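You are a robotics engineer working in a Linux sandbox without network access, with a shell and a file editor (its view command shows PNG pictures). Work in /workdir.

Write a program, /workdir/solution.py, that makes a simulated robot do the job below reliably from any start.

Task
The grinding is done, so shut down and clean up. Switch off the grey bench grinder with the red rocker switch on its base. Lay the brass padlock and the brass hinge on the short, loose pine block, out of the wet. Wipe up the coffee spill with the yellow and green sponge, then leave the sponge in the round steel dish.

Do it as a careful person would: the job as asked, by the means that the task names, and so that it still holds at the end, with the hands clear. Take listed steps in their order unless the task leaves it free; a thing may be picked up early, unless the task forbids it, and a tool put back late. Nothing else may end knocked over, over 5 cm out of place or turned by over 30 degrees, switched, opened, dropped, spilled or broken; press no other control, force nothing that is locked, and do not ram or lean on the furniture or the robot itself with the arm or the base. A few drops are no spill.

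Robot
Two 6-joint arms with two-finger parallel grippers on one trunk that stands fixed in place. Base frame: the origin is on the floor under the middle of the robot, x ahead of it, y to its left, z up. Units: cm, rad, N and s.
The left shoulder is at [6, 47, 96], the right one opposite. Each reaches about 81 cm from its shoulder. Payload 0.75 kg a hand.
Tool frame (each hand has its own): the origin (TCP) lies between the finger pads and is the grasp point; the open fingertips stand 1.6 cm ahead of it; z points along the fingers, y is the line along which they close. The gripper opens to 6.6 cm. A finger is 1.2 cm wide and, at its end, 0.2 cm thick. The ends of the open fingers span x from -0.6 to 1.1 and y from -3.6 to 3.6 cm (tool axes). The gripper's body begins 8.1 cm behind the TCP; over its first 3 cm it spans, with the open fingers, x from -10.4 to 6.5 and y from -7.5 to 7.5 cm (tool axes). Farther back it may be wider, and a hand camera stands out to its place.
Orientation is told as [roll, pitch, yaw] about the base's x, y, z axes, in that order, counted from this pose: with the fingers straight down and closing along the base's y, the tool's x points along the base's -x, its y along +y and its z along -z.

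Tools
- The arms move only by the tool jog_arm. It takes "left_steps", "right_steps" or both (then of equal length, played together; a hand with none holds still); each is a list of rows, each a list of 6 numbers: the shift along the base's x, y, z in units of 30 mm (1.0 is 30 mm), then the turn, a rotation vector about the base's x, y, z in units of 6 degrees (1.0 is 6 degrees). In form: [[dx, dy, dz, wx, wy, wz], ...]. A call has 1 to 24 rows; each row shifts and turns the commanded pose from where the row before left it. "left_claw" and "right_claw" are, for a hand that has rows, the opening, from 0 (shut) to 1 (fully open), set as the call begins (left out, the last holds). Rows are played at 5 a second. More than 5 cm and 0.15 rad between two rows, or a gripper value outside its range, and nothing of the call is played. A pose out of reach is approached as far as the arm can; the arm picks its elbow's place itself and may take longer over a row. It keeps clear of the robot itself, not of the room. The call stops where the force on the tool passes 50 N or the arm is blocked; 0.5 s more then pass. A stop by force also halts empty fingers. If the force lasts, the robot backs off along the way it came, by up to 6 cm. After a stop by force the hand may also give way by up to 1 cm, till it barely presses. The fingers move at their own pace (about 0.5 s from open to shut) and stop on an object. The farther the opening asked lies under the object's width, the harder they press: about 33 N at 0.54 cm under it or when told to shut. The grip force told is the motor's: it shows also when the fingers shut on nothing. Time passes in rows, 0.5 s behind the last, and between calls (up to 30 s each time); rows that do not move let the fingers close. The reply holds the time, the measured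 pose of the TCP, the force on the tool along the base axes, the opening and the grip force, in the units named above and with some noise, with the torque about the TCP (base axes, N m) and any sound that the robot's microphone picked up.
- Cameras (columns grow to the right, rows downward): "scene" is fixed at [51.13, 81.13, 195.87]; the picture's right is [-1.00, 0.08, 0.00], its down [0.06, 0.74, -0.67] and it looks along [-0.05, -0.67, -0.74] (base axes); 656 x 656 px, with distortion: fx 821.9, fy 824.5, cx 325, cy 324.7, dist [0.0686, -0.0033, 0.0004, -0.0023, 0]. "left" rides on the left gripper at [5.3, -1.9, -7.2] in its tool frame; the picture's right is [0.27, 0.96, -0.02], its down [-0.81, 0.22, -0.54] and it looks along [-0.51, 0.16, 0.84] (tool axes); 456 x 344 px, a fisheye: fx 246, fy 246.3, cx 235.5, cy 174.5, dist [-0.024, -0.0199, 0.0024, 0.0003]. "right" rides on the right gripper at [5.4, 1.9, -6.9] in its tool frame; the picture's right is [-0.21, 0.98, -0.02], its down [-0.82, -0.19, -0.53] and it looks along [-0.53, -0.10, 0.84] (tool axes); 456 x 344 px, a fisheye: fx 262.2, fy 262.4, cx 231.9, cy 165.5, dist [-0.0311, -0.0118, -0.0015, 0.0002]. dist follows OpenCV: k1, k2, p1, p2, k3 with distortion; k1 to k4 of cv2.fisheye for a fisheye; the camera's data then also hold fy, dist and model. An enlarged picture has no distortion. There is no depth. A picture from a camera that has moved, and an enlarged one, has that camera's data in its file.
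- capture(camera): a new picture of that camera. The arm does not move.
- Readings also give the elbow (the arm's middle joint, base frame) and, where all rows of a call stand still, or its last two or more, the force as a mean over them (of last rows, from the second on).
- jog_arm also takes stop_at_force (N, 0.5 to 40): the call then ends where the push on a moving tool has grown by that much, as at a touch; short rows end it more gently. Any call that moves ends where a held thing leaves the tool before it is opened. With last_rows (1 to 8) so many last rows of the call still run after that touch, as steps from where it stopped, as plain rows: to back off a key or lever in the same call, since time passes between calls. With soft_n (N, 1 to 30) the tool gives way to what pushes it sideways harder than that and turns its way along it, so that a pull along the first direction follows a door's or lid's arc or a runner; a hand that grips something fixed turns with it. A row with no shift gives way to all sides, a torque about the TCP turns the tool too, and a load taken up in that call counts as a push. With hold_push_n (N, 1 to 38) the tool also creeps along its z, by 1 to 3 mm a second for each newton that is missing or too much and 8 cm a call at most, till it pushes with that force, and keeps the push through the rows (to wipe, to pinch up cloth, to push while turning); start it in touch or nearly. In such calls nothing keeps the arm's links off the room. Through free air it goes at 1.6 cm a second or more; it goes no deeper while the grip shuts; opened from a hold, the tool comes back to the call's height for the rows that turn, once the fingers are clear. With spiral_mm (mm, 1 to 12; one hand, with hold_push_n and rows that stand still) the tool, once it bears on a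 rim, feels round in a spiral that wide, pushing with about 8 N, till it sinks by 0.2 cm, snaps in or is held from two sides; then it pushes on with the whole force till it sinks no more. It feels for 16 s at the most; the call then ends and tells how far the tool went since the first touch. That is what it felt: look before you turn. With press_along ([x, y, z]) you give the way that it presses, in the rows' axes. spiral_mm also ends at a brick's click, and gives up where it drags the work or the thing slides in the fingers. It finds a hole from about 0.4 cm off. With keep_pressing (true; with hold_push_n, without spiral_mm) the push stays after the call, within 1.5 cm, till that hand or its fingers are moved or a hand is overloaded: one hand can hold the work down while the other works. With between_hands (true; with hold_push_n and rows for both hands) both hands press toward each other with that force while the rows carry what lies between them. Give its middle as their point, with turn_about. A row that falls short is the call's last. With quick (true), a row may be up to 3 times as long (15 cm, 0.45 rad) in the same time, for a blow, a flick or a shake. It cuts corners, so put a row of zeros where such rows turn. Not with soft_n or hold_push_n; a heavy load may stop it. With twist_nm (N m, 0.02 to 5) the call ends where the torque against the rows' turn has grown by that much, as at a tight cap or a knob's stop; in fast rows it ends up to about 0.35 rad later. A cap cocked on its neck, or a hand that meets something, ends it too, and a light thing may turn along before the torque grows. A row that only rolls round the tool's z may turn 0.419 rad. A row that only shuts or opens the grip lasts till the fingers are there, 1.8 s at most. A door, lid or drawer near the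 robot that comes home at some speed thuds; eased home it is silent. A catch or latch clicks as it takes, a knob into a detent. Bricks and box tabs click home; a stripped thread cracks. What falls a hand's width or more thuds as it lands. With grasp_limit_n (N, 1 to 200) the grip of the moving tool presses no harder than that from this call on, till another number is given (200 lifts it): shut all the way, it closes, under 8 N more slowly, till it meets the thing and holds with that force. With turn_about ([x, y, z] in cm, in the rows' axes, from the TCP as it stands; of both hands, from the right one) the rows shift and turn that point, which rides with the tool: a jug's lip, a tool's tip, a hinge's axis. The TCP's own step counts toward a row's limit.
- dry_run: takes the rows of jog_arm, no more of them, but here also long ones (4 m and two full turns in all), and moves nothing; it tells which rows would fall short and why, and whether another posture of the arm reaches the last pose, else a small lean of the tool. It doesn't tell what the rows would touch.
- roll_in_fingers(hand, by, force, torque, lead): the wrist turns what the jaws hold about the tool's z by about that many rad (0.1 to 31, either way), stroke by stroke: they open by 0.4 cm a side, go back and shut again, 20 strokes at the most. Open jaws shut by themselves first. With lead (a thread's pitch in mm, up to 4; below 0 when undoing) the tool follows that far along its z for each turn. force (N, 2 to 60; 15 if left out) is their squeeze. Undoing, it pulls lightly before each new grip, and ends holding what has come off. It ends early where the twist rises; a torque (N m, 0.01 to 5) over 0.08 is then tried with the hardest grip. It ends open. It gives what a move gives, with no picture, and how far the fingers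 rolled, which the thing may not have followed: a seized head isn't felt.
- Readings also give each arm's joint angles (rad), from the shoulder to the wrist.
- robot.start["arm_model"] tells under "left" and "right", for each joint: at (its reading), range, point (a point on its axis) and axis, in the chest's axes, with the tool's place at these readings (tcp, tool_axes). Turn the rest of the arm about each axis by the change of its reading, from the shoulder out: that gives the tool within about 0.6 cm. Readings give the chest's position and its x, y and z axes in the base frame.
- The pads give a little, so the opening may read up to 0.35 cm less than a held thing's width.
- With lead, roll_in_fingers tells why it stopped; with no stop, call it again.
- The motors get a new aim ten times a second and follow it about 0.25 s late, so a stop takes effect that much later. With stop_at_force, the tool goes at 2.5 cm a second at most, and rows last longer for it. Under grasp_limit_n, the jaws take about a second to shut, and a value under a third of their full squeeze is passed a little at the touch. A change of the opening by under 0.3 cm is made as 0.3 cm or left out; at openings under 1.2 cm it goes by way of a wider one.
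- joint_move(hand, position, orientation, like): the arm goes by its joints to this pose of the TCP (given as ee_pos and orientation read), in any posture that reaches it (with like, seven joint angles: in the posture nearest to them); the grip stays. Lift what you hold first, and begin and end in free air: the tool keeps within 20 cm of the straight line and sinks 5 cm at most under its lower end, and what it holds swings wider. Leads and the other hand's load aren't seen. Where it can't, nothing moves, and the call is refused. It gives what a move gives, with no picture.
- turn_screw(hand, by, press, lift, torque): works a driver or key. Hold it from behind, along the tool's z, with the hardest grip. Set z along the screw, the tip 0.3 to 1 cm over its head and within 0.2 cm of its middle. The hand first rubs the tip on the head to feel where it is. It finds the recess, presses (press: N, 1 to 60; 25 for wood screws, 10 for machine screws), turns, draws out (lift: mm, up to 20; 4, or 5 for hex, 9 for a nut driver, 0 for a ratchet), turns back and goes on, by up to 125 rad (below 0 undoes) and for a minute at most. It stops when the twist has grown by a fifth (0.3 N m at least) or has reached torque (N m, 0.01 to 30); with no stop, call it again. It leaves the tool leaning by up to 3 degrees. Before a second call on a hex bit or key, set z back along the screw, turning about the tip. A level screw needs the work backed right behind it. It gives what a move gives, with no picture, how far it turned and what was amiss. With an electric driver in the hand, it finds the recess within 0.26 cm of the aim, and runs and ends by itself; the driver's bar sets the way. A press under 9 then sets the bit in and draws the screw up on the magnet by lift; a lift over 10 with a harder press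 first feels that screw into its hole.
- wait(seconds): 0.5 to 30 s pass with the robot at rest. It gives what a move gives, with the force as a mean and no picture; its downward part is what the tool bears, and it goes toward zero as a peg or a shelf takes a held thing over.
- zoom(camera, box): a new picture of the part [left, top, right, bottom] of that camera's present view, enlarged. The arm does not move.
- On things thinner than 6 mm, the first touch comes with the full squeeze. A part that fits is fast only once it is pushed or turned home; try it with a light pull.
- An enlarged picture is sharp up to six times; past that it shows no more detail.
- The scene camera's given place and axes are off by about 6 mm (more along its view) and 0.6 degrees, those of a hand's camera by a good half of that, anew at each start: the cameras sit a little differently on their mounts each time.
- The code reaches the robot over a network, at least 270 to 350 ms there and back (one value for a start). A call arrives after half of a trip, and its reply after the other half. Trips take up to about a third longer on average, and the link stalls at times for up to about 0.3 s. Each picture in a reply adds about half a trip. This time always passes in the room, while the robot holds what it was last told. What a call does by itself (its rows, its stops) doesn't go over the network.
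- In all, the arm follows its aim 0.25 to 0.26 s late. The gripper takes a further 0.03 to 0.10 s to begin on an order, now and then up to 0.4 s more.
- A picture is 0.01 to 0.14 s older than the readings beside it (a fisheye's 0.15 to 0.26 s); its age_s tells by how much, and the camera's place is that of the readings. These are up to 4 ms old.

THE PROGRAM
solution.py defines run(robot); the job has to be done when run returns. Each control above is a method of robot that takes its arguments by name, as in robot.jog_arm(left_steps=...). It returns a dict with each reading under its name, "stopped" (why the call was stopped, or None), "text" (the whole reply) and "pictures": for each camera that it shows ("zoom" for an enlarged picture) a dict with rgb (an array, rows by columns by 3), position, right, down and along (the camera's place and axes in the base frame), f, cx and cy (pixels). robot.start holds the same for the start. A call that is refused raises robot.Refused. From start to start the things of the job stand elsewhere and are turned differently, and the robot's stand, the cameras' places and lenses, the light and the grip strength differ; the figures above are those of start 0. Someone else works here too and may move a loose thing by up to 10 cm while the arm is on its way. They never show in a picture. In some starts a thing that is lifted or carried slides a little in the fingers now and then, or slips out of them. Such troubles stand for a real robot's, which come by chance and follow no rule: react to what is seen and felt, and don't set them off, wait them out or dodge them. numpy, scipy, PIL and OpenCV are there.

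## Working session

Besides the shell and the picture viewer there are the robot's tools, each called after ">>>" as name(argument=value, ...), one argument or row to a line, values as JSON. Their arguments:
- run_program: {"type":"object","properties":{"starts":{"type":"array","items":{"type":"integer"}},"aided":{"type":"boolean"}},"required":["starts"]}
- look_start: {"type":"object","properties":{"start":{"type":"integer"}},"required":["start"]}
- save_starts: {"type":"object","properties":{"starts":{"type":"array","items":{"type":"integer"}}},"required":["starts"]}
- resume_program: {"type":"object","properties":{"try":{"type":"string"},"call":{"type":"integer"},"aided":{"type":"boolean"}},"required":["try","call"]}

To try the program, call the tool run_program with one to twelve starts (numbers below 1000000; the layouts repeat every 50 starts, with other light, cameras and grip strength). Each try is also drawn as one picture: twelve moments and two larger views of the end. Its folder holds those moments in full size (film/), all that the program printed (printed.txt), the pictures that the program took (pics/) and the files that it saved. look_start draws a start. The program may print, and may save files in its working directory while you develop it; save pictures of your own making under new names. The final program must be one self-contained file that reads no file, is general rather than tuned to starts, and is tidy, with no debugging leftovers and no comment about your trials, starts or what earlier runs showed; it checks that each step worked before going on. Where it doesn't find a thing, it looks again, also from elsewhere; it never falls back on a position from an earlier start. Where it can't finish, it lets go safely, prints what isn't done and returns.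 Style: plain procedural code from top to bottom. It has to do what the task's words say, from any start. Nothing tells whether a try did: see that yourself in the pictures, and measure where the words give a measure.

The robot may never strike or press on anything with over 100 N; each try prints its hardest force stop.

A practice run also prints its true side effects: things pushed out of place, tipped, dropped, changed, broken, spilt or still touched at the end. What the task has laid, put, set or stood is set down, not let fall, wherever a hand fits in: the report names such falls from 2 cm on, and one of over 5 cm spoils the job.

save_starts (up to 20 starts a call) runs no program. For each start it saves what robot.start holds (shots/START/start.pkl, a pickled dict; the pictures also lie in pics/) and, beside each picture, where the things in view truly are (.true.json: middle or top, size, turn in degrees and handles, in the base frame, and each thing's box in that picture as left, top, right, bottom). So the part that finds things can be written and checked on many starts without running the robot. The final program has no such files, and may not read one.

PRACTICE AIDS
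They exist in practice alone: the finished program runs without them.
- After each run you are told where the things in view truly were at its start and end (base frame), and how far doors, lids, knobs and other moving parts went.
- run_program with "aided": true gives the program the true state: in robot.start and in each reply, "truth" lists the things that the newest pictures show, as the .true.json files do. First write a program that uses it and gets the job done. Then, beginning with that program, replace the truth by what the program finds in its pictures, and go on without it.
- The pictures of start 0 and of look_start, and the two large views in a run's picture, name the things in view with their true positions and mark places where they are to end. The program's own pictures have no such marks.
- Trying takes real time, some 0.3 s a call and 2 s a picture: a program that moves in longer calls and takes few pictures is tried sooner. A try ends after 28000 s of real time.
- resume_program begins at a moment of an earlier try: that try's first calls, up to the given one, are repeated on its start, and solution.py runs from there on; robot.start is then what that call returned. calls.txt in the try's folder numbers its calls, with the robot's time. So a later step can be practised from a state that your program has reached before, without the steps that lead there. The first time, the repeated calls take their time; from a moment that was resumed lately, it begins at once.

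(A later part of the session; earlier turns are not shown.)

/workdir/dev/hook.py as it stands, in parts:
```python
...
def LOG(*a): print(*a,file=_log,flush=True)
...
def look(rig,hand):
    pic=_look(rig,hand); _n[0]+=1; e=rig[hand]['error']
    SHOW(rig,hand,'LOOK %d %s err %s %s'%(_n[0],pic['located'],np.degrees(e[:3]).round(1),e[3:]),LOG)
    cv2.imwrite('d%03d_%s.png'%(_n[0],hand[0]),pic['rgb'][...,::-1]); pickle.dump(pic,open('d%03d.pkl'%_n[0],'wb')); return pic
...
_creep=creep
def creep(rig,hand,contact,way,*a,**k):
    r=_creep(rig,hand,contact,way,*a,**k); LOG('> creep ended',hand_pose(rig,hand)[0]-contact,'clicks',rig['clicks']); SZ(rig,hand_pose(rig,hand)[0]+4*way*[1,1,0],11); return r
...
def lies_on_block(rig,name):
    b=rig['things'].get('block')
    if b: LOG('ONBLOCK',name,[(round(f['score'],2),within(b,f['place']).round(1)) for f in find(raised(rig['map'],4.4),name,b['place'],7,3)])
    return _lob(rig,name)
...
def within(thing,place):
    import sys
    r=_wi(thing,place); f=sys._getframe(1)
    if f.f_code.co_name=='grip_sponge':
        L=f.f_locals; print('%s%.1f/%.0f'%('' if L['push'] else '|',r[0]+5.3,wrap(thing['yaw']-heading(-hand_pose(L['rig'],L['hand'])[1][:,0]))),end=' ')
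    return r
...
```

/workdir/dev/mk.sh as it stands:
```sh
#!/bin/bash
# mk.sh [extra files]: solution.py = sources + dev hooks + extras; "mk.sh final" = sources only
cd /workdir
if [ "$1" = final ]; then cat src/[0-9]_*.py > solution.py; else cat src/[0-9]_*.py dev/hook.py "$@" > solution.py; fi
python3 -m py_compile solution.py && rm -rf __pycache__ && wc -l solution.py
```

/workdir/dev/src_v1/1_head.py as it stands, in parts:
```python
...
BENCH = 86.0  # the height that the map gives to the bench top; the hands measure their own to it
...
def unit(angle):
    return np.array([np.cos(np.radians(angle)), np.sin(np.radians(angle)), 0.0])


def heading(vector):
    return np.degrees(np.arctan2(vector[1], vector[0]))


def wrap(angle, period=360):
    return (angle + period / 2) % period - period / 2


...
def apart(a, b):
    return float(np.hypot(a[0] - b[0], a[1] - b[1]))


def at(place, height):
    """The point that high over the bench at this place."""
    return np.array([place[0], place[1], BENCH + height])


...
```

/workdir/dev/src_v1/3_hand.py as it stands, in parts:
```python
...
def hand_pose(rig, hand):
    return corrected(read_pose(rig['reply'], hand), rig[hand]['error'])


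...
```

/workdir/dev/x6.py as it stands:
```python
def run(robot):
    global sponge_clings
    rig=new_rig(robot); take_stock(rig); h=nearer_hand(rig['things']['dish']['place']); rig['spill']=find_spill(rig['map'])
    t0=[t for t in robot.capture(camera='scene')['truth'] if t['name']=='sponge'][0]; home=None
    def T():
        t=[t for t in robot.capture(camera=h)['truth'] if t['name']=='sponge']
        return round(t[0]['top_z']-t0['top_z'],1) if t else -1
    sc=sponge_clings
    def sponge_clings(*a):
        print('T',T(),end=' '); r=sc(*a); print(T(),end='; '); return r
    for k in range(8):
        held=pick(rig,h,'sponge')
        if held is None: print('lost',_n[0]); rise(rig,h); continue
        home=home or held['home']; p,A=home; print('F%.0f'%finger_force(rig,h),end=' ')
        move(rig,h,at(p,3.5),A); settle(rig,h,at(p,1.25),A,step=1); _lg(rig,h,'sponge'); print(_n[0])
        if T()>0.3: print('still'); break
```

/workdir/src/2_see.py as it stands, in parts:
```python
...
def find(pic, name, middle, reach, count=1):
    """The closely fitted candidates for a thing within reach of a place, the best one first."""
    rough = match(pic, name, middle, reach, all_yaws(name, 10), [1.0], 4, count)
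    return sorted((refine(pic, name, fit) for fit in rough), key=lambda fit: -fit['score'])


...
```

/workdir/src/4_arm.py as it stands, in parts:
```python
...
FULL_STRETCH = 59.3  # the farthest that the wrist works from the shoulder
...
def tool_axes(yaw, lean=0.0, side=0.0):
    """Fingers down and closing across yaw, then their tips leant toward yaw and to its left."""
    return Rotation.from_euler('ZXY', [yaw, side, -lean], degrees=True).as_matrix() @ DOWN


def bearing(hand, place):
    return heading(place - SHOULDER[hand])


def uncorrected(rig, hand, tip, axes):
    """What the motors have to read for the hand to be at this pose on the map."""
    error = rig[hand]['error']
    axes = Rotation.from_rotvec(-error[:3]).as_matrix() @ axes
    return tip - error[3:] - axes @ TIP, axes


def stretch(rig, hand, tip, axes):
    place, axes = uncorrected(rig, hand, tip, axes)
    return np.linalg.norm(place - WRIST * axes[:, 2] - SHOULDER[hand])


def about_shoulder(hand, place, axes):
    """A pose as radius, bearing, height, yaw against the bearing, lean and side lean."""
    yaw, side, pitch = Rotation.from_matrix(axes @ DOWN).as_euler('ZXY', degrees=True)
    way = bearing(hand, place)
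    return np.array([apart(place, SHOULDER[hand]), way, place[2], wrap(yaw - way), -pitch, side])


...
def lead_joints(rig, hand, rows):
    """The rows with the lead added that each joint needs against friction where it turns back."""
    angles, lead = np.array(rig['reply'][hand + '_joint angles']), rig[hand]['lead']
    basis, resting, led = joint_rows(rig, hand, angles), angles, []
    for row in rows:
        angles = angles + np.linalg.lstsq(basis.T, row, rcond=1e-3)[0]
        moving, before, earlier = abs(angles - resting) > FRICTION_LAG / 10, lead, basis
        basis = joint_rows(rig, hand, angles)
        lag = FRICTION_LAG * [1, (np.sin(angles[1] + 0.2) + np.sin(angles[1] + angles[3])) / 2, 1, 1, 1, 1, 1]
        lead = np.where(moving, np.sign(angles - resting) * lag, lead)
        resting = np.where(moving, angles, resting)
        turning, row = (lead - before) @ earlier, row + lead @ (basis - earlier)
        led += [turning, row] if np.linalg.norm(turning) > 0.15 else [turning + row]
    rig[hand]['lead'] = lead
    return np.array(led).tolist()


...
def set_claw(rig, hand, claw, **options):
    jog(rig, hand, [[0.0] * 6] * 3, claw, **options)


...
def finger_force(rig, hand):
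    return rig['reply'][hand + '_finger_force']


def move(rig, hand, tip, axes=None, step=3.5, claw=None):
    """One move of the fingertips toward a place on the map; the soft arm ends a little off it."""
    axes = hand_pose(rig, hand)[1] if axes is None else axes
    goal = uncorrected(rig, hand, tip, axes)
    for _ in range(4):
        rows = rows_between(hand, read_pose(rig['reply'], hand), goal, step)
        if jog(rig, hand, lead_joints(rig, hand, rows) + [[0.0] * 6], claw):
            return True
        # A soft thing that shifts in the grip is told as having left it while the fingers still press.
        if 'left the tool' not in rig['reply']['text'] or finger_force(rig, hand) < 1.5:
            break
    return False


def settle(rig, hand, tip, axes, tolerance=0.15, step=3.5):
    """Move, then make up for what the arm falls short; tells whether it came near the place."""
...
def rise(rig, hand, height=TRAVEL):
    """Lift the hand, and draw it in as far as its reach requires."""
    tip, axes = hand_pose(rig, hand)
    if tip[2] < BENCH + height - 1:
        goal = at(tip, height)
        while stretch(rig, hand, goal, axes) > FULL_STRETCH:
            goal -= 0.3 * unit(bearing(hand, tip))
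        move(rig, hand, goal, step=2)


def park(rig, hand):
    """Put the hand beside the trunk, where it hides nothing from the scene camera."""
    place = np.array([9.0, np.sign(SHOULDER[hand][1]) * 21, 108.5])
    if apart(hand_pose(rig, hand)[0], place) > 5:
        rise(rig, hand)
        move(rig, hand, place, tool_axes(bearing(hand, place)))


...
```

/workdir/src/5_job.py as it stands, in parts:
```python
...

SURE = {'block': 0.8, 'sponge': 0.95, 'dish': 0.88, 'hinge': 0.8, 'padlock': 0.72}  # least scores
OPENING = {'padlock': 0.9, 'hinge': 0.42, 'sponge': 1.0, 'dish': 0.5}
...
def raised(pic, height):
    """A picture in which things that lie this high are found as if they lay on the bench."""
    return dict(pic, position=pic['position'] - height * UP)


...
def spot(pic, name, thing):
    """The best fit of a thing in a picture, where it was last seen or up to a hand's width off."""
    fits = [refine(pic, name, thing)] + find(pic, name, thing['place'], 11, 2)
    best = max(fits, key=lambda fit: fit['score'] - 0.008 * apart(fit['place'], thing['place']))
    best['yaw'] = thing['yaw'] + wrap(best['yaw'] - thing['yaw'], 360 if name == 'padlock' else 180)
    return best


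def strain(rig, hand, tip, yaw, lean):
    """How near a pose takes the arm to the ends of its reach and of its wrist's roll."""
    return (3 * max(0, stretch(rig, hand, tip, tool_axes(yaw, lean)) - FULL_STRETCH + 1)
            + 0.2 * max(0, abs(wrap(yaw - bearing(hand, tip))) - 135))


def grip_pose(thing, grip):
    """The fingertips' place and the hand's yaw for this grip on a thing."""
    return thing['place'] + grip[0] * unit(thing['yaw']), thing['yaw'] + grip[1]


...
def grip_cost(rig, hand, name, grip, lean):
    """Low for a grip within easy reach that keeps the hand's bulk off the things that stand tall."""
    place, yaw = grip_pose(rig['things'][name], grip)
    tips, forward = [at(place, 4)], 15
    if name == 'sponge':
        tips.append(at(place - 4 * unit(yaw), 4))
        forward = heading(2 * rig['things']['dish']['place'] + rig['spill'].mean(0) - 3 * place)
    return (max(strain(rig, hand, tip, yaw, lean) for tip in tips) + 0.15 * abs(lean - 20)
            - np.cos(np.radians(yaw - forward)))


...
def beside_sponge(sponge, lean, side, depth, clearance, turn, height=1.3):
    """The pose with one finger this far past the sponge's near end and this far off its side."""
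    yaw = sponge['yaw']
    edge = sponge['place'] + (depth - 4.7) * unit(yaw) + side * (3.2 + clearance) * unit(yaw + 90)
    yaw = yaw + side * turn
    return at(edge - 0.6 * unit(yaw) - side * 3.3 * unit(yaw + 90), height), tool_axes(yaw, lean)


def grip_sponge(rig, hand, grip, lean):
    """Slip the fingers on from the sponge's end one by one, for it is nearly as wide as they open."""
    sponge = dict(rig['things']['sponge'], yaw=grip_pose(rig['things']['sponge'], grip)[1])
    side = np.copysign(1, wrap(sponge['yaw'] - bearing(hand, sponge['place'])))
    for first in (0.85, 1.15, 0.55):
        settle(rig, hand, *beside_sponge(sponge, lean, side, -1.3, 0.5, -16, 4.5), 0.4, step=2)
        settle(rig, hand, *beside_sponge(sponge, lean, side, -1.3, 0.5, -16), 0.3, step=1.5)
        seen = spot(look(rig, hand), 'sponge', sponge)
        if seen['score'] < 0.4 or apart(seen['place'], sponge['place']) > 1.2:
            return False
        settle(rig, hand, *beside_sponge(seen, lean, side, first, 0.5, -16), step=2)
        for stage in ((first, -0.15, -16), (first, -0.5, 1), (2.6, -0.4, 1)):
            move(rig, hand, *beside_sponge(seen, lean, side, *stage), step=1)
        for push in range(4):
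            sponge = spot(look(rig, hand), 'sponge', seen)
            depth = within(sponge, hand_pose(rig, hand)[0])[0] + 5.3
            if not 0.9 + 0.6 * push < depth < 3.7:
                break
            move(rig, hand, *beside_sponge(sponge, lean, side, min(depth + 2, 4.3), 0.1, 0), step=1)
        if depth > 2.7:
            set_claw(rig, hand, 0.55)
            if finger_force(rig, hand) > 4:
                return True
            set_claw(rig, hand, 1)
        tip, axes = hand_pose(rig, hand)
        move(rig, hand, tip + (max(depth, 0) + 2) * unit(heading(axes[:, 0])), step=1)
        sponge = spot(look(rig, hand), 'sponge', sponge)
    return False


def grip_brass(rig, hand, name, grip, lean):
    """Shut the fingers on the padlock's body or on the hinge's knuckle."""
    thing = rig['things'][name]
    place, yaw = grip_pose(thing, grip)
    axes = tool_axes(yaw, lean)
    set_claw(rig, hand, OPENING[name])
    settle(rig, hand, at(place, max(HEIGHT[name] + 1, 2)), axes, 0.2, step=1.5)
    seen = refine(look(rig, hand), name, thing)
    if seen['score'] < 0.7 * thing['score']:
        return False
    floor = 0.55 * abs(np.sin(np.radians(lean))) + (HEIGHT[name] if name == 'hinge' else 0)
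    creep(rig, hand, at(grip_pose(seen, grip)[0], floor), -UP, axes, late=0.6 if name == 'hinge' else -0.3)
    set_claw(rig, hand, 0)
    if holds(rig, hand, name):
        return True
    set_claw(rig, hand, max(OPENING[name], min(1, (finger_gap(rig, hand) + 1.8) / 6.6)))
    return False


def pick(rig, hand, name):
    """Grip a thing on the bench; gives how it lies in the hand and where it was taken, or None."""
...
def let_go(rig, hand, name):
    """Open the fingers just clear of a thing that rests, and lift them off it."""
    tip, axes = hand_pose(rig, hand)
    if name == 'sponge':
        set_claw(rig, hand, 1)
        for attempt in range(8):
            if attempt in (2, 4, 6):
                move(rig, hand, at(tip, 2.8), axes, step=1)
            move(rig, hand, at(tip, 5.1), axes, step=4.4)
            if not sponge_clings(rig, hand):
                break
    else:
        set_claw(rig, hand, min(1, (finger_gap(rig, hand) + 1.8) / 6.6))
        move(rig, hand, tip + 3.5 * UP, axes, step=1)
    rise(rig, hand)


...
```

View /workdir/dev/m1.png

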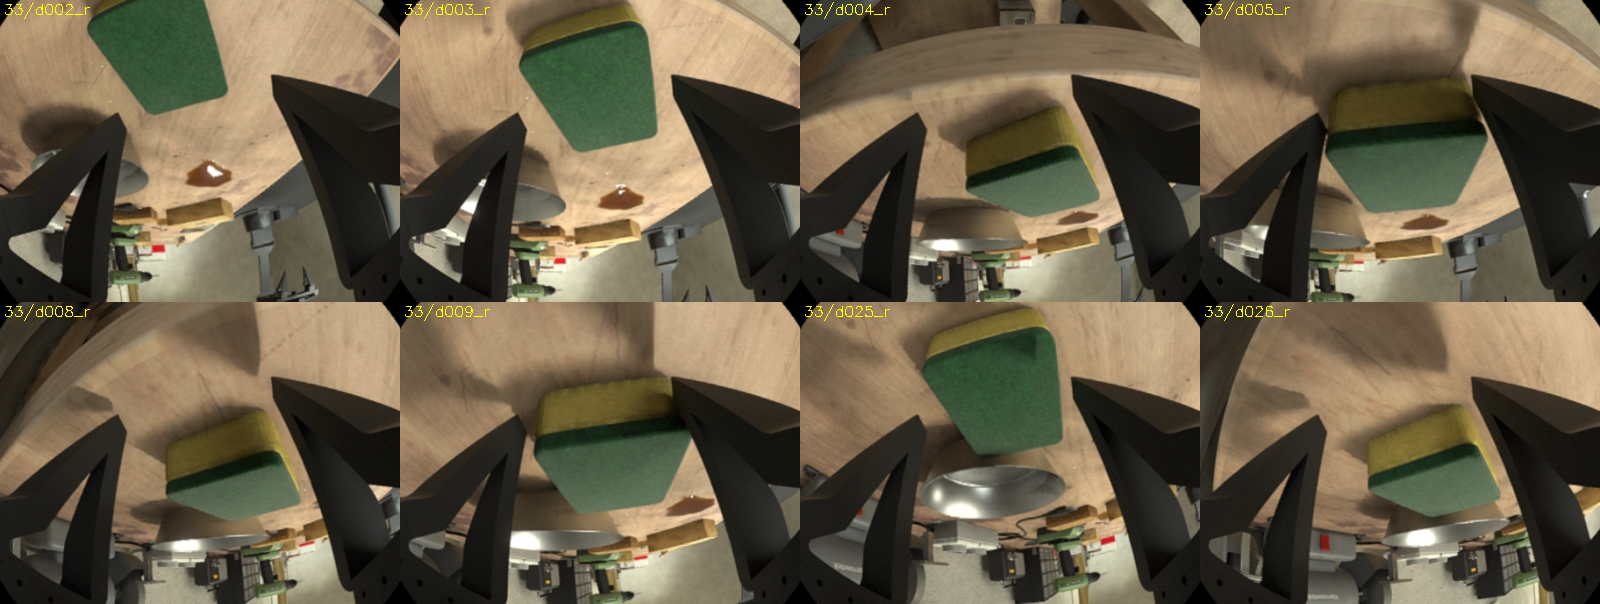

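```bash
cd /workdir && head -c 900 runs/028_start26/printed.txt; echo; grep -v "^> spot" runs/028_start26/log.txt | sed -n 5,42p  | cut -c1-150
```

```text
|0.9/-4 2.0/-1 3.5/3 4.1/-2 F8 T 0.0 g0.139 0.0; T 0.0 g0.111 0.0; T 0.1 g0.198 0.0; T 0.0 g0.086 0.0; T 0.0 g0.123 0.0; T 0.0 g0.003 0.0; 20
|1.3/-9 1.9/-6 2.3/-2 2.6/-3 |1.9/-3 3.2/-3 3.6/1 4.3/0 F9 STOP in run t180 l [65.24 18.68  2.36] r65.7 ylS [-70.1  29.1   0.1] W60.5 F [ 5. -1.  3.] gap 3.75 8.1 ['stopped in row 1 (left hand): the held thing left the tool; the commanded pose is now the measured one']
T 0.0 g0.377 0.0; T 0.0 g0.422 0.1; T 1.0 g0.309 0.0; T 0.1 g0.236 0.0; T 0.4 g0.169 0.0; T 0.1 g0.152 0.0; T 0.0 g0.000 0.0; 48
|2.3/-2 3.8/-5 F9 T 0.0 g0.157 0.0; T 0.0 g0.596 0.3; T 0.0 g0.055 0.0; 59
|2.2/-4 3.4/2 4.0/1 F8 T 0.1 g0.038 0.0; 68
|1.1/-7 1.2/-7 |0.6/-7 |-0.0/-17 lost 81
lost 84
|0.4/-15 |3.5/9 4.3/11 lost 94
Traceback (most recent call last):
LOOK 2 True err [ 0.2 -1.4  1.2] [-0.78 -0.54  0.44] t23 l [58.44 25.86  7.97] r56.5 ylS [-61.6  25.3  -0.2] W54.0 F [-24.   4.  -5.] gap 6.6 0.1 
  hover_over[3] t26 l [62.87 24.29  5.31] r61.2 ylS [-63.8  24.8  -0.1] W58.1 F [-31.   8.  -5.] gap 6.6 0.0 
LOOK 3 True err [ 0.2 -1.3  1.2] [-0.74 -0.7   0.39] t26 l [62.91 24.13  5.26] r61.3 ylS [-63.8  24.8  -0.2] W58.1 F [-31.   8.  -5.] gap 6.6 0.0 
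> hover_over left sponge -> ((1.20,180),25)
  grip_sponge[5] t30 l [60.3  28.3   4.39] r57.4 ylS [-48.4  24.6   0.7] W52.8 F [24. -6. -1.] gap 6.6 0.1 
  grip_sponge[5] t32 l [59.93 28.29  1.53] r57.1 ylS [-47.8  24.9   0.1] W51.7 F [ 4. -1.  6.] gap 6.6 0.0 
LOOK 4 True err [ 0.4 -1.6  1. ] [-0.77 -0.62  0.51] t32 l [59.89 28.38  1.66] r57.0 ylS [-48.   24.9   0.4] W51.7 F [ 4. -1.  6.] gap 6.6 0.0 
  grip_sponge[4] t35 l [60.93 26.27  1.18] r58.7 ylS [-48.1  25.4  -0. ] W53.0 F [-23.   6.  -1.] gap 6.6 0.1 
  grip_sponge[2] t36 l [61.53 26.45  1.35] r59.2 ylS [-47.8  24.7  -0.1] W53.8 F [-24.   6.  -1.] gap 6.6 0.1 
  grip_sponge[4] t38 l [62.61 26.14  1.12] r60.3 ylS [-64.9  25.3  -0.1] W56.5 F [-27.   5.  -1.] gap 6.6 0.1 
  grip_sponge[3] t39 l [63.41 24.35  1.37] r61.7 ylS [-64.9  24.9  -0. ] W57.8 F [-30.   8.  -3.] gap 6.6 0.1 
LOOK 5 True err [ 0.3 -1.3  1.1] [-0.8  -0.7   0.39] t39 l [63.39 24.27  1.24] r61.7 ylS [-64.9  24.9  -0.3] W57.8 F [-30.   8.  -3.] gap 6.6 0.1 
  grip_sponge[4] t43 l [64.03 22.38  1.19] r63.0 ylS [-69.   24.9  -0.2] W59.3 F [-34.   9.  -2.] gap 6.6 0.1 
LOOK 6 True err [ 0.1 -1.3  1.1] [-0.97 -0.38  0.76] t43 l [63.86 22.7   1.55] r62.8 ylS [-68.9  25.1  -0.2] W59.3 F [-34.   9.  -2.] gap 6.6 0.1 
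  grip_sponge[4] t46 l [64.59 20.88  1.05] r64.1 ylS [-69.7  25.   -0.2] W60.5 F [-2.  1.  3.] gap 6.6 0.1 
LOOK 7 True err [ 0.  -1.4  1.6] [-0.58 -0.31  0.88] t46 l [64.98 20.95  1.17] r64.5 ylS [-69.3  25.2  -0.2] W60.5 F [-2.  1.  3.] gap 6.6 0.1 
  grip_sponge[2] t48 l [65.12 20.17  1.26] r64.9 ylS [-66.2  24.6   0.3] W60.5 F [-9.  3.  3.] gap 6.6 0.1 
LOOK 8 True err [ 0.1 -1.2  1.4] [-0.57 -0.55  0.87] t48 l [65.13 19.92  1.24] r65.0 ylS [-66.4  24.5   0.1] W60.5 F [-9.  3.  3.] gap 6.6 0.1 
  grip_sponge[3] t52 l [65.09 19.97  0.5 ] r65.0 ylS [-66.3  24.3  -0.5] W60.6 F [ 2. -1. -2.] gap 3.6 8.2 ['stopped in row 2 (left hand): the held th
> grip_sponge left -> True
> pick left sponge -> {gri=(1.20,180) lea=25 siz=1.00 hei=0.50 hom=([65.1 20.  86.5],arr3)}
  run[3] t53 l [64.87 19.78  1.11] r64.9 ylS [-66.4  24.3  -0.4] W60.5 F [16. -5. -1.] gap 3.6 9.0 ['left hand out of reach, approached as far as the 
  run[3] t54 l [64.91 20.15  1.04] r64.7 ylS [-66.2  24.   -0.6] W60.5 F [16. -6.  1.] gap 3.61 9.8 
  run[2] t56 l [65.02 20.04  1.57] r64.9 ylS [-66.1  24.5  -0.3] W60.6 F [ 5. -1.  1.] gap 3.59 8.4 
  run[2] t56 l [65.02 20.03  1.57] r64.9 ylS [-66.1  24.6  -0.3] W60.5 F [ 6. -2.  1.] gap 3.59 8.0 ['left hand out of reach, approached as far as the
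  run[2] t58 l [64.93 20.01  1.52] r64.8 ylS [-66.5  24.6  -0.5] W60.5 F [-8.  2.  0.] gap 3.59 8.5 
  run[2] t59 l [64.93 20.01  1.52] r64.8 ylS [-66.5  24.6  -0.5] W60.5 F [-8.  3.  0.] gap 3.59 8.5 ['left hand out of reach, approached as far as the
  let_go[3] t61 l [64.99 20.05  2.23] r64.9 ylS [-66.7  24.9  -0.1] W60.6 F [-8.  3.  1.] gap 6.59 0.1 
  let_go[2] t62 l [64.82 20.08  2.12] r64.7 ylS [-66.4  24.4  -0.6] W60.6 F [ 5. -2. -2.] gap 6.59 0.1 ['left hand out of reach, approached as far as 
  sponge_clings[3] t64 l [64.77 19.97  1.99] r64.7 ylS [-66.1  24.6  -0.9] W60.5 F [11. -4.  2.] gap 3.58 7.4 ['stopped in row 1 (left hand): the held
LOOK 9 True err [-0.1 -1.4  1.5] [-0.54 -0.38  0.92] t64 l [64.8  20.15  2.04] r64.6 ylS [-66.   24.8  -0.7] W60.5 F [11. -4.  2.] gap 3.58 7.4 ['stop
  sponge_clings[3] t66 l [64.74 20.16  1.9 ] r64.6 ylS [-66.   24.7  -0.9] W60.5 F [-0. -1. -3.] gap 6.58 0.1 
LOOK 10 True err [ 0.2 -1.4  1.8] [-0.57 -0.37  0.93] t66 l [64.71 20.16  1.9 ] r64.5 ylS [-65.7  24.4  -0.8] W60.5 F [-0. -1. -3.] gap 6.58 0.1 
  let_go[3] t69 l [64.3  20.31  1.83] r64.1 ylS [-66.2  23.7  -1.3] W60.4 F [-13.   5.  -2.] gap 6.58 0.2 ['left hand out of reach, approached as far 
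  sponge_clings[3] t71 l [64.51 20.28  2.71] r64.3 ylS [-66.2  24.   -0.6] W60.6 F [10. -3.  2.] gap 3.58 5.5 ['stopped in row 2 (left hand): the held
LOOK 11 True err [-0.2 -1.5  1.5] [-0.56 -0.33  0.91] t71 l [64.52 20.32  2.7 ] r64.3 ylS [-66.5  24.4  -0.7] W60.6 F [10. -3.  2.] gap 3.58 5.5 ['sto
  sponge_clings[3] t74 l [64.51 20.31  2.66] r64.3 ylS [-66.5  24.4  -0.7] W60.5 F [ 8. -3.  1.] gap 6.57 0.1 
```

```bash
cd /workdir && python3 - <<'E'
s=open('src/4_arm.py').read()
s=s.replace('''    axes = hand_pose(rig, hand)[1] if axes is None else axes
    goal = uncorrected(rig, hand, tip, axes)
''','''    axes = hand_pose(rig, hand)[1] if axes is None else axes
    goal = uncorrected(rig, hand, drawn_in(rig, hand, tip, axes, FULL_STRETCH + 0.6), axes)
''')
s=s.replace('''def about_shoulder''','''def drawn_in(rig, hand, tip, axes, most):
    """A place, shifted toward the shoulder as far as it takes to keep the stretch under a bound."""
    for _ in range(3):
        tip = tip - max(0, stretch(rig, hand, tip, axes) - most) * unit(bearing(hand, tip))
    return tip


def about_shoulder''')
a=s.index('        goal = at(tip, height)'); b=s.index('def park')
s=s[:a]+'''        move(rig, hand, drawn_in(rig, hand, at(tip, height), axes, FULL_STRETCH), step=2)


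'''+s[b:]
s=s.replace("angles = angles + np.linalg.lstsq(basis.T, row, rcond=1e-3)[0]","angles = angles + np.clip(np.linalg.lstsq(basis.T, row, rcond=1e-3)[0], -0.4, 0.4)")
open('src/4_arm.py','w').write(s)
s=open('src/5_job.py').read()
a=s.index('def grip_sponge'); b=s.index('        for push in range(4):')
s=s[:a]+'''def square_sponge(rig, hand, sponge, lean):
    """Nudge the sponge's near end with both fingers, which fixes where that end lies; or None."""
    settle(rig, hand, *beside_sponge(sponge, lean, 1, -1.4, 0.1, 0, 4.5), 0.4, step=2)
    settle(rig, hand, *beside_sponge(sponge, lean, 1, -1.4, 0.1, 0), 0.3, step=1.5)
    seen = spot(look(rig, hand), 'sponge', sponge)
    if seen['score'] < 0.4 or apart(seen['place'], sponge['place']) > 1.6:
        return None
    sponge = dict(sponge, place=sponge['place'] + within(sponge, seen['place'])[1] * unit(sponge['yaw'] + 90))
    set_claw(rig, hand, 0.6)
    settle(rig, hand, *beside_sponge(sponge, lean, 1, 0.9, 0.1, 0), 0.3, step=1)
    sponge['place'] += (within(sponge, hand_pose(rig, hand)[0])[0] + 5.3) * unit(sponge['yaw'])
    move(rig, hand, *beside_sponge(sponge, lean, 1, -0.6, 0.1, 0), step=2)
    set_claw(rig, hand, 1)
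    return sponge


def grip_sponge(rig, hand, grip, lean):
    """Slip the fingers on from the sponge's end one by one, for it is nearly as wide as they open."""
    sponge = dict(rig['things']['sponge'], yaw=grip_pose(rig['things']['sponge'], grip)[1])
    side = np.copysign(1, wrap(sponge['yaw'] - bearing(hand, sponge['place'])))
    for first in (FIRST[0], 1.15, 0.55):
        seen = square_sponge(rig, hand, sponge, lean)
        if seen is None:
            return False
        move(rig, hand, *beside_sponge(seen, lean, side, -0.4, 0.55, -16), step=2)
        settle(rig, hand, *beside_sponge(seen, lean, side, first, 0.55, -16), step=2)
        for stage in ((first, -0.15, -16), (first, -0.5, FIRST[1]), (2.6, -0.4, FIRST[1])):
            move(rig, hand, *beside_sponge(seen, lean, side, *stage), step=1)
'''+s[b:]
s=s.replace("SURE = {","FIRST = [0.85, 1]  # DEBUG\nSURE = {")
a=s.index("    tips, forward = [at(place, 4)], 15"); b=s.index('def creep')
s=s[:a]+'''    poses, forward = [(at(place, 4), yaw)], 15
    if name == 'sponge':
        poses = [(at(place + ahead * unit(yaw), 4), yaw + turn) for ahead in (-4, 2.5) for turn in (-6, 6)]
        forward = heading(2 * rig['things']['dish']['place'] + rig['spill'].mean(0) - 3 * place)
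    return (max(strain(rig, hand, *pose, lean) for pose in poses) + 0.15 * abs(lean - 20)
            - np.cos(np.radians(yaw - forward)))


'''+s[b:]
open('src/5_job.py','w').write(s)
s=open('dev/x6.py').read()
s=s.replace("        held=pick(","        FIRST[:]=[(.7,1),(1.1,1),(.7,5),(1.1,5)][k%4]; print(FIRST,end='')\n        held=pick(")
s=s.replace("home=home or held['home']; p,A=home;","p,A=held['home']; home=home or (sp0-1.2*unit(y0+wrap(heading(-A[:,0])-y0)-wrap(heading(-A[:,0])-y0,180)),tool_axes(heading(-A[:,0])-wrap(heading(-A[:,0])-y0,180),held['lean'])); p,A=home;")
s=s.replace("    sc=sponge_clings","    sp0,y0=rig['things']['sponge']['place'],rig['things']['sponge']['yaw']\n    sc=sponge_clings")
s=s.replace("print('T',T(),end=' '); r=sc(*a); print(T(),end='; '); return r","return sc(*a)")
open('dev/x6.py','w').write(s)
s=open('dev/hook.py').read()
s=s.replace("wrap(thing['yaw']-heading(-hand_pose(L['rig'],L['hand'])[1][:,0]))),end","L['side']*wrap(thing['yaw']-heading(-hand_pose(L['rig'],L['hand'])[1][:,0]))),end").replace("'g%.3f'","'g%.2f'")
open('dev/hook.py','w').write(s)
E
dev/mk.sh dev/x6.py
```

```text
1314 solution.py
```

>>> run_program(
  starts=[39,26,33,27],
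  aided=true,
)

```text
start 39: the program ran to its end; ended at 476 s after 296 calls; force stops 0; side effects: none; picture: runs/029_start39/film.png
truly, at the start (base frame, cm): bench grinder switch middle [83.1, 22.4, 88.5], turned to 7.0 degrees (shut -7.0, open 7.0); padlock middle [46.9, 64.9, 86.5], turned -23.0 degrees; pine block middle [31.6, 49.8, 87.9], turned -121.0 degrees; hinge middle [43.4, 55.6, 86.0], turned 25.0 degrees; sponge middle [43.4, 13.6, 87.3]; steel parts dish middle [62.0, 36.5, 87.9], turned -6.0 degrees; sanding block middle [55.3, 54.9, 87.2], turned 20.0 degrees; bench charger plug middle [64.2, 46.5, 86.4], turned -86.0 degrees; bench battery charger middle [59.4, 68.0, 88.2], turned -75.0 degrees
truly, at the end (base frame, cm): bench grinder switch middle [83.1, 22.4, 88.5], turned to 7.0 degrees (shut -7.0, open 7.0); padlock middle [46.9, 64.9, 86.5], turned -23.0 degrees; pine block middle [31.6, 49.8, 87.9], turned -121.0 degrees; hinge middle [43.4, 55.6, 86.0], turned 25.0 degrees; sponge middle [43.7, 13.8, 87.3]; steel parts dish middle [62.0, 36.5, 87.9], turned -6.0 degrees; right workbench drawer middle [56.2, 33.0, 71.7], slid to 0.0 (shut 0.0, open 51.5); bench charger plug middle [64.2, 46.5, 86.4], turned -86.0 degrees; sanding block middle [55.3, 54.9, 87.2], turned 20.0 degrees
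truly, parts that move: bench grinder switch turns from -7 (shut) to 7 (open) degrees: 7 at the start, 7 to 7 on the way, 7 at the end; right workbench drawer slides from 0 (shut) to 515 (open) mm: 0 at the start, 0 to 0 on the way, 0 at the end
[0.7, 1]|2.0/0 3.9/2 F8 g0.00 8
[1.1, 1]|2.0/0 3.8/-1 F8 g0.00 15
[0.7, 5]|1.3/-12 1.4/-12 |2.2/-3 4.1/1 F8 g0.00 26
[1.1, 5]|2.4/-1 3.8/4 F8 g0.00 33
[0.7, 1]|1.7/0 3.5/-1 4.4/0 F8 g0.00 41
[1.1, 1]|2.2/3 3.8/-1 F8 g0.00 48
[0.7, 5]|1.4/-11 2.5/1 4.2/-1 F8 g0.00 56
[1.1, 5]|2.3/-1 4.0/-5 F8 g0.23 g0.24 g0.21 g0.00 69

start 26: the program ran to its end; ended at 440 s after 280 calls; force stops 0; side effects: sponge was laid on the spill, not wiped over it; picture: runs/029_start26/film.png
truly, at the start (base frame, cm): bench grinder switch middle [85.8, 32.0, 88.4], turned to 7.0 degrees (shut -7.0, open 7.0); padlock middle [46.7, 81.8, 86.3], turned -54.0 degrees; pine block middle [36.7, 66.7, 87.8], turned -174.0 degrees; hinge middle [32.0, 87.4, 85.9], turned 170.0 degrees; sponge middle [64.8, 22.3, 87.2]; steel parts dish middle [73.1, 40.7, 87.8], turned -32.0 degrees
truly, at the end (base frame, cm): bench grinder switch middle [85.8, 32.0, 88.4], turned to 7.0 degrees (shut -7.0, open 7.0); pine block middle [36.7, 66.7, 87.8], turned -174.0 degrees; sponge middle [64.9, 22.2, 87.2]; steel parts dish middle [73.1, 40.7, 87.8], turned -32.0 degrees; bench grinder wheels middle [93.3, 32.7, 98.1], turned to 7647357.9 degrees (shut 0.0, open 180.0); measuring jug middle [78.6, -4.4, 96.8], turned -57.0 degrees; right workbench drawer middle [59.0, 42.9, 71.6], slid to 0.0 (shut 0.0, open 51.5); bench charger plug middle [61.0, 59.9, 86.3], turned -102.0 degrees; hard-wired grinder flex middle [92.8, 47.7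, 86.5]; sanding block middle [60.1, 66.0, 87.1], turned 6.0 degrees
truly, parts that move: bench grinder switch turns from -7 (shut) to 7 (open) degrees: 7 at the start, 7 to 7 on the way, 7 at the end; bench grinder wheels turns from 0 (shut) to 180 (open) degrees: 520908 at the start, 520908 to 7.64736e+06 on the way, 7.64736e+06 at the end; right workbench drawer slides from 0 (shut) to 515 (open) mm: 0 at the start, 0 to 0 on the way, 0 at the end
[0.7, 1]|1.9/-1 3.3/2 4.0/-1 F9 g0.01 9
[1.1, 1]|2.2/5 3.7/2 F12 STOP in run t112 l [63.43 22.82  2.98] r62.3 ylS [-62.8  34.7  -0.5] W55.8 F [-4. -0.  0.] gap 3.72 7.2 ['stopped in row 3 (left hand): the held thing left the tool; the commanded pose is now the measured one']
g0.01 16
[0.7, 5]|1.9/-5 3.3/1 3.9/0 F9 g0.01 24
[1.1, 5]|2.7/-1 3.8/5 F9 g0.01 31
[0.7, 1]|1.7/5 2.8/-1 4.1/3 F8 g0.01 39
[1.1, 1]|2.1/4 3.9/-0 F9 g0.65 g0.01 48
[0.7, 5]|2.2/-1 3.1/-0 3.9/3 F8 g0.01 56
[1.1, 5]|2.5/1 4.1/1 F8 g0.01 63

start 33: the program ran to its end; ended at 526 s after 329 calls; force stops 0; side effects: none; picture: runs/029_start33/film.png
truly, at the start (base frame, cm): bench grinder switch middle [76.7, -23.4, 89.4], turned to 7.0 degrees (shut -7.0, open 7.0); padlock middle [45.7, 26.3, 87.3], turned 109.0 degrees; pine block middle [37.5, 13.1, 88.8], turned 34.0 degrees; hinge middle [36.3, 29.1, 86.9], turned -140.0 degrees; sponge middle [47.3, -34.5, 88.2]; steel parts dish middle [56.5, -18.8, 88.8], turned -130.0 degrees; sanding block middle [54.5, 13.8, 88.1], turned 12.0 degrees; bench charger plug middle [55.8, 7.0, 87.3], turned -87.0 degrees; measuring jug middle [65.3, -56.7, 97.8], turned -87.0 degrees; bench battery charger middle [60.5, 25.4, 89.1], turned -84.0 degrees
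truly, at the end (base frame, cm): bench grinder switch middle [76.7, -23.4, 89.4], turned to 7.0 degrees (shut -7.0, open 7.0); padlock middle [45.7, 26.3, 87.3], turned 109.0 degrees; pine block middle [37.5, 13.1, 88.8], turned 34.0 degrees; hinge middle [36.3, 29.1, 86.9], turned -140.0 degrees; sponge middle [47.3, -35.1, 88.2]; steel parts dish middle [56.5, -18.8, 88.8], turned -130.0 degrees; measuring jug middle [65.3, -56.7, 97.8], turned -87.0 degrees; bench grinder wheels middle [84.3, -23.7, 99.1], turned to 9156666.8 degrees (shut 0.0, open 180.0); steel plate middle [33.1, 49.5, 87.0], turned -98.0 degrees; bench charger plug middle [55.8, 7.0, 87.3], turned -87.0 degrees
truly, parts that move: bench grinder switch turns from -7 (shut) to 7 (open) degrees: 7 at the start, 7 to 7 on the way, 7 at the end; bench grinder wheels turns from 0 (shut) to 180 (open) degrees: 593469 at the start, 593469 to 9.15667e+06 on the way, 9.15667e+06 at the end
[0.7, 1]|2.2/3 4.2/-1 F7 g0.37 g0.31 g0.00 12
[1.1, 1]|2.7/3 4.2/-1 F7 g0.30 g0.35 g0.00 23
[0.7, 5]|2.9/-1 4.4/-1 F8 g0.34 g0.30 g0.00 34
[1.1, 5]|2.8/-0 4.8/-1 F7 g0.00 41
[0.7, 1]|2.4/0 4.4/-3 F7 g0.32 g0.28 g0.00 52
[1.1, 1]|2.1/4 3.2/3 3.4/6 2.8/5 F6 g0.00 61
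[0.7, 5]|2.4/-4 2.4/-4 1.8/-4 |2.8/-1 4.3/2 F7 g0.00 74
[1.1, 5]|3.3/-1 4.2/-1 F7 g0.33 g0.00 83

start 27: the program ran to its end; ended at 475 s after 298 calls; force stops 0; side effects: none; picture: runs/029_start27/film.png
truly, at the start (base frame, cm): bench grinder switch middle [82.7, -28.3, 87.8], turned to 7.0 degrees (shut -7.0, open 7.0); padlock middle [51.8, 18.0, 85.8], turned 171.0 degrees; pine block middle [44.8, 8.0, 87.2], turned -125.0 degrees; hinge middle [42.9, 32.0, 85.4], turned -159.0 degrees; sponge middle [34.0, -32.0, 86.7]; steel parts dish middle [69.1, -14.9, 87.3], turned 136.0 degrees; bench charger plug middle [63.7, 3.7, 85.7], turned -102.0 degrees; sanding block middle [64.8, 10.3, 86.5], turned -6.0 degrees
truly, at the end (base frame, cm): bench grinder switch middle [82.7, -28.3, 87.8], turned to 7.0 degrees (shut -7.0, open 7.0); padlock middle [51.8, 18.0, 85.8], turned 171.0 degrees; pine block middle [44.8, 8.0, 87.2], turned -125.0 degrees; hinge middle [42.9, 32.0, 85.4], turned -159.0 degrees; sponge middle [33.9, -32.1, 86.7]; steel parts dish middle [69.1, -14.9, 87.3], turned 136.0 degrees
truly, parts that move: bench grinder switch turns from -7 (shut) to 7 (open) degrees: 7 at the start, 7 to 7 on the way, 7 at the end
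[0.7, 1]|2.2/-4 3.4/2 4.2/-1 F8 g0.00 9
[1.1, 1]|2.3/3 3.3/-2 4.1/-4 F8 g0.00 17
[0.7, 5]|1.5/-12 1.6/-11 1.5/-11 |2.5/-0 4.1/-0 F8 g0.00 29
[1.1, 5]|2.4/-0 4.1/-1 F7 g0.00 36
[0.7, 1]|1.7/-2 3.6/0 4.3/-1 F8 g0.00 44
[1.1, 1]|2.1/-0 3.9/1 F8 g0.00 51
[0.7, 5]|1.9/-7 3.1/1 4.4/-2 F7 g0.00 59
[1.1, 5]|2.3/0 4.3/-0 F8 g0.25 g0.25 g0.00 70
```

```bash
cd /workdir && python3 - <<'E'
s=open('src/5_job.py').read()
s=s.replace("FIRST = [0.85, 1]  # DEBUG\n","").replace("(FIRST[0], 1.15, 0.55)","(1.1, 1.3, 0.9)").replace("FIRST[1]","4")
a=s.index('        for push in range(4):'); b=s.index('def grip_brass')
s=s[:a]+'''        depth = 0.7
        for push in range(4):
            sponge = rig['things']['sponge'] = spot(look(rig, hand), 'sponge', seen)
            before, depth = depth, within(sponge, hand_pose(rig, hand)[0])[0] + 5.3
            if not before + 0.3 < depth < 3.5:
                break
            move(rig, hand, *beside_sponge(sponge, lean, side, min(depth + 2, 4.3), 0.1, 0), step=1)
        if depth > 2.9:
            set_claw(rig, hand, 0.55)
            if finger_force(rig, hand) > 4:
                return True
            set_claw(rig, hand, 1)
        tip, axes = hand_pose(rig, hand)
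        move(rig, hand, tip + (max(depth, 0) + 2) * unit(heading(axes[:, 0])), step=1)
        sponge = spot(look(rig, hand), 'sponge', sponge)
    return False


'''+s[b:]
s=s.replace('''    tip, axes = hand_pose(rig, hand)
    return {'grip': chosen[0], 'lean': chosen[1], 'size': rig['things'][name]['size'],
            'height': tip[2] - BENCH, 'home': (tip, axes)}''','''    thing, (tip, axes) = rig['things'][name], hand_pose(rig, hand)
    return {'grip': (within(thing, tip)[0], 0) if name == 'sponge' else chosen[0], 'lean': chosen[1],
            'size': thing['size'], 'height': tip[2] - BENCH, 'home': (tip, axes)}''')
s=s.replace("at(tip, 2.8), axes, step=1)","at(tip, 3), axes, step=1)").replace("at(tip, 5.1), axes, step=4.4)","at(tip, 5.2), axes, step=4.2)")
open('src/5_job.py','w').write(s)
s=open('dev/hook.py').read()
s=s.replace("    if b: LOG('ONBLOCK',name,[(round(f['score'],2),within(b,f['place']).round(1)) for f in find(raised(rig['map'],4.4),name,b['place'],7,3)])","    if b: print('ON',name,*['%.2f%s'%(f['score'],within(b,f['place']).round(1)) for f in find(raised(rig['map'],4.4),name,b['place'],7,3)[:2]],name in rig['things'],end='; ')")
open('dev/hook.py','w').write(s)
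E
dev/mk.sh
```

```text
1296 solution.py
```

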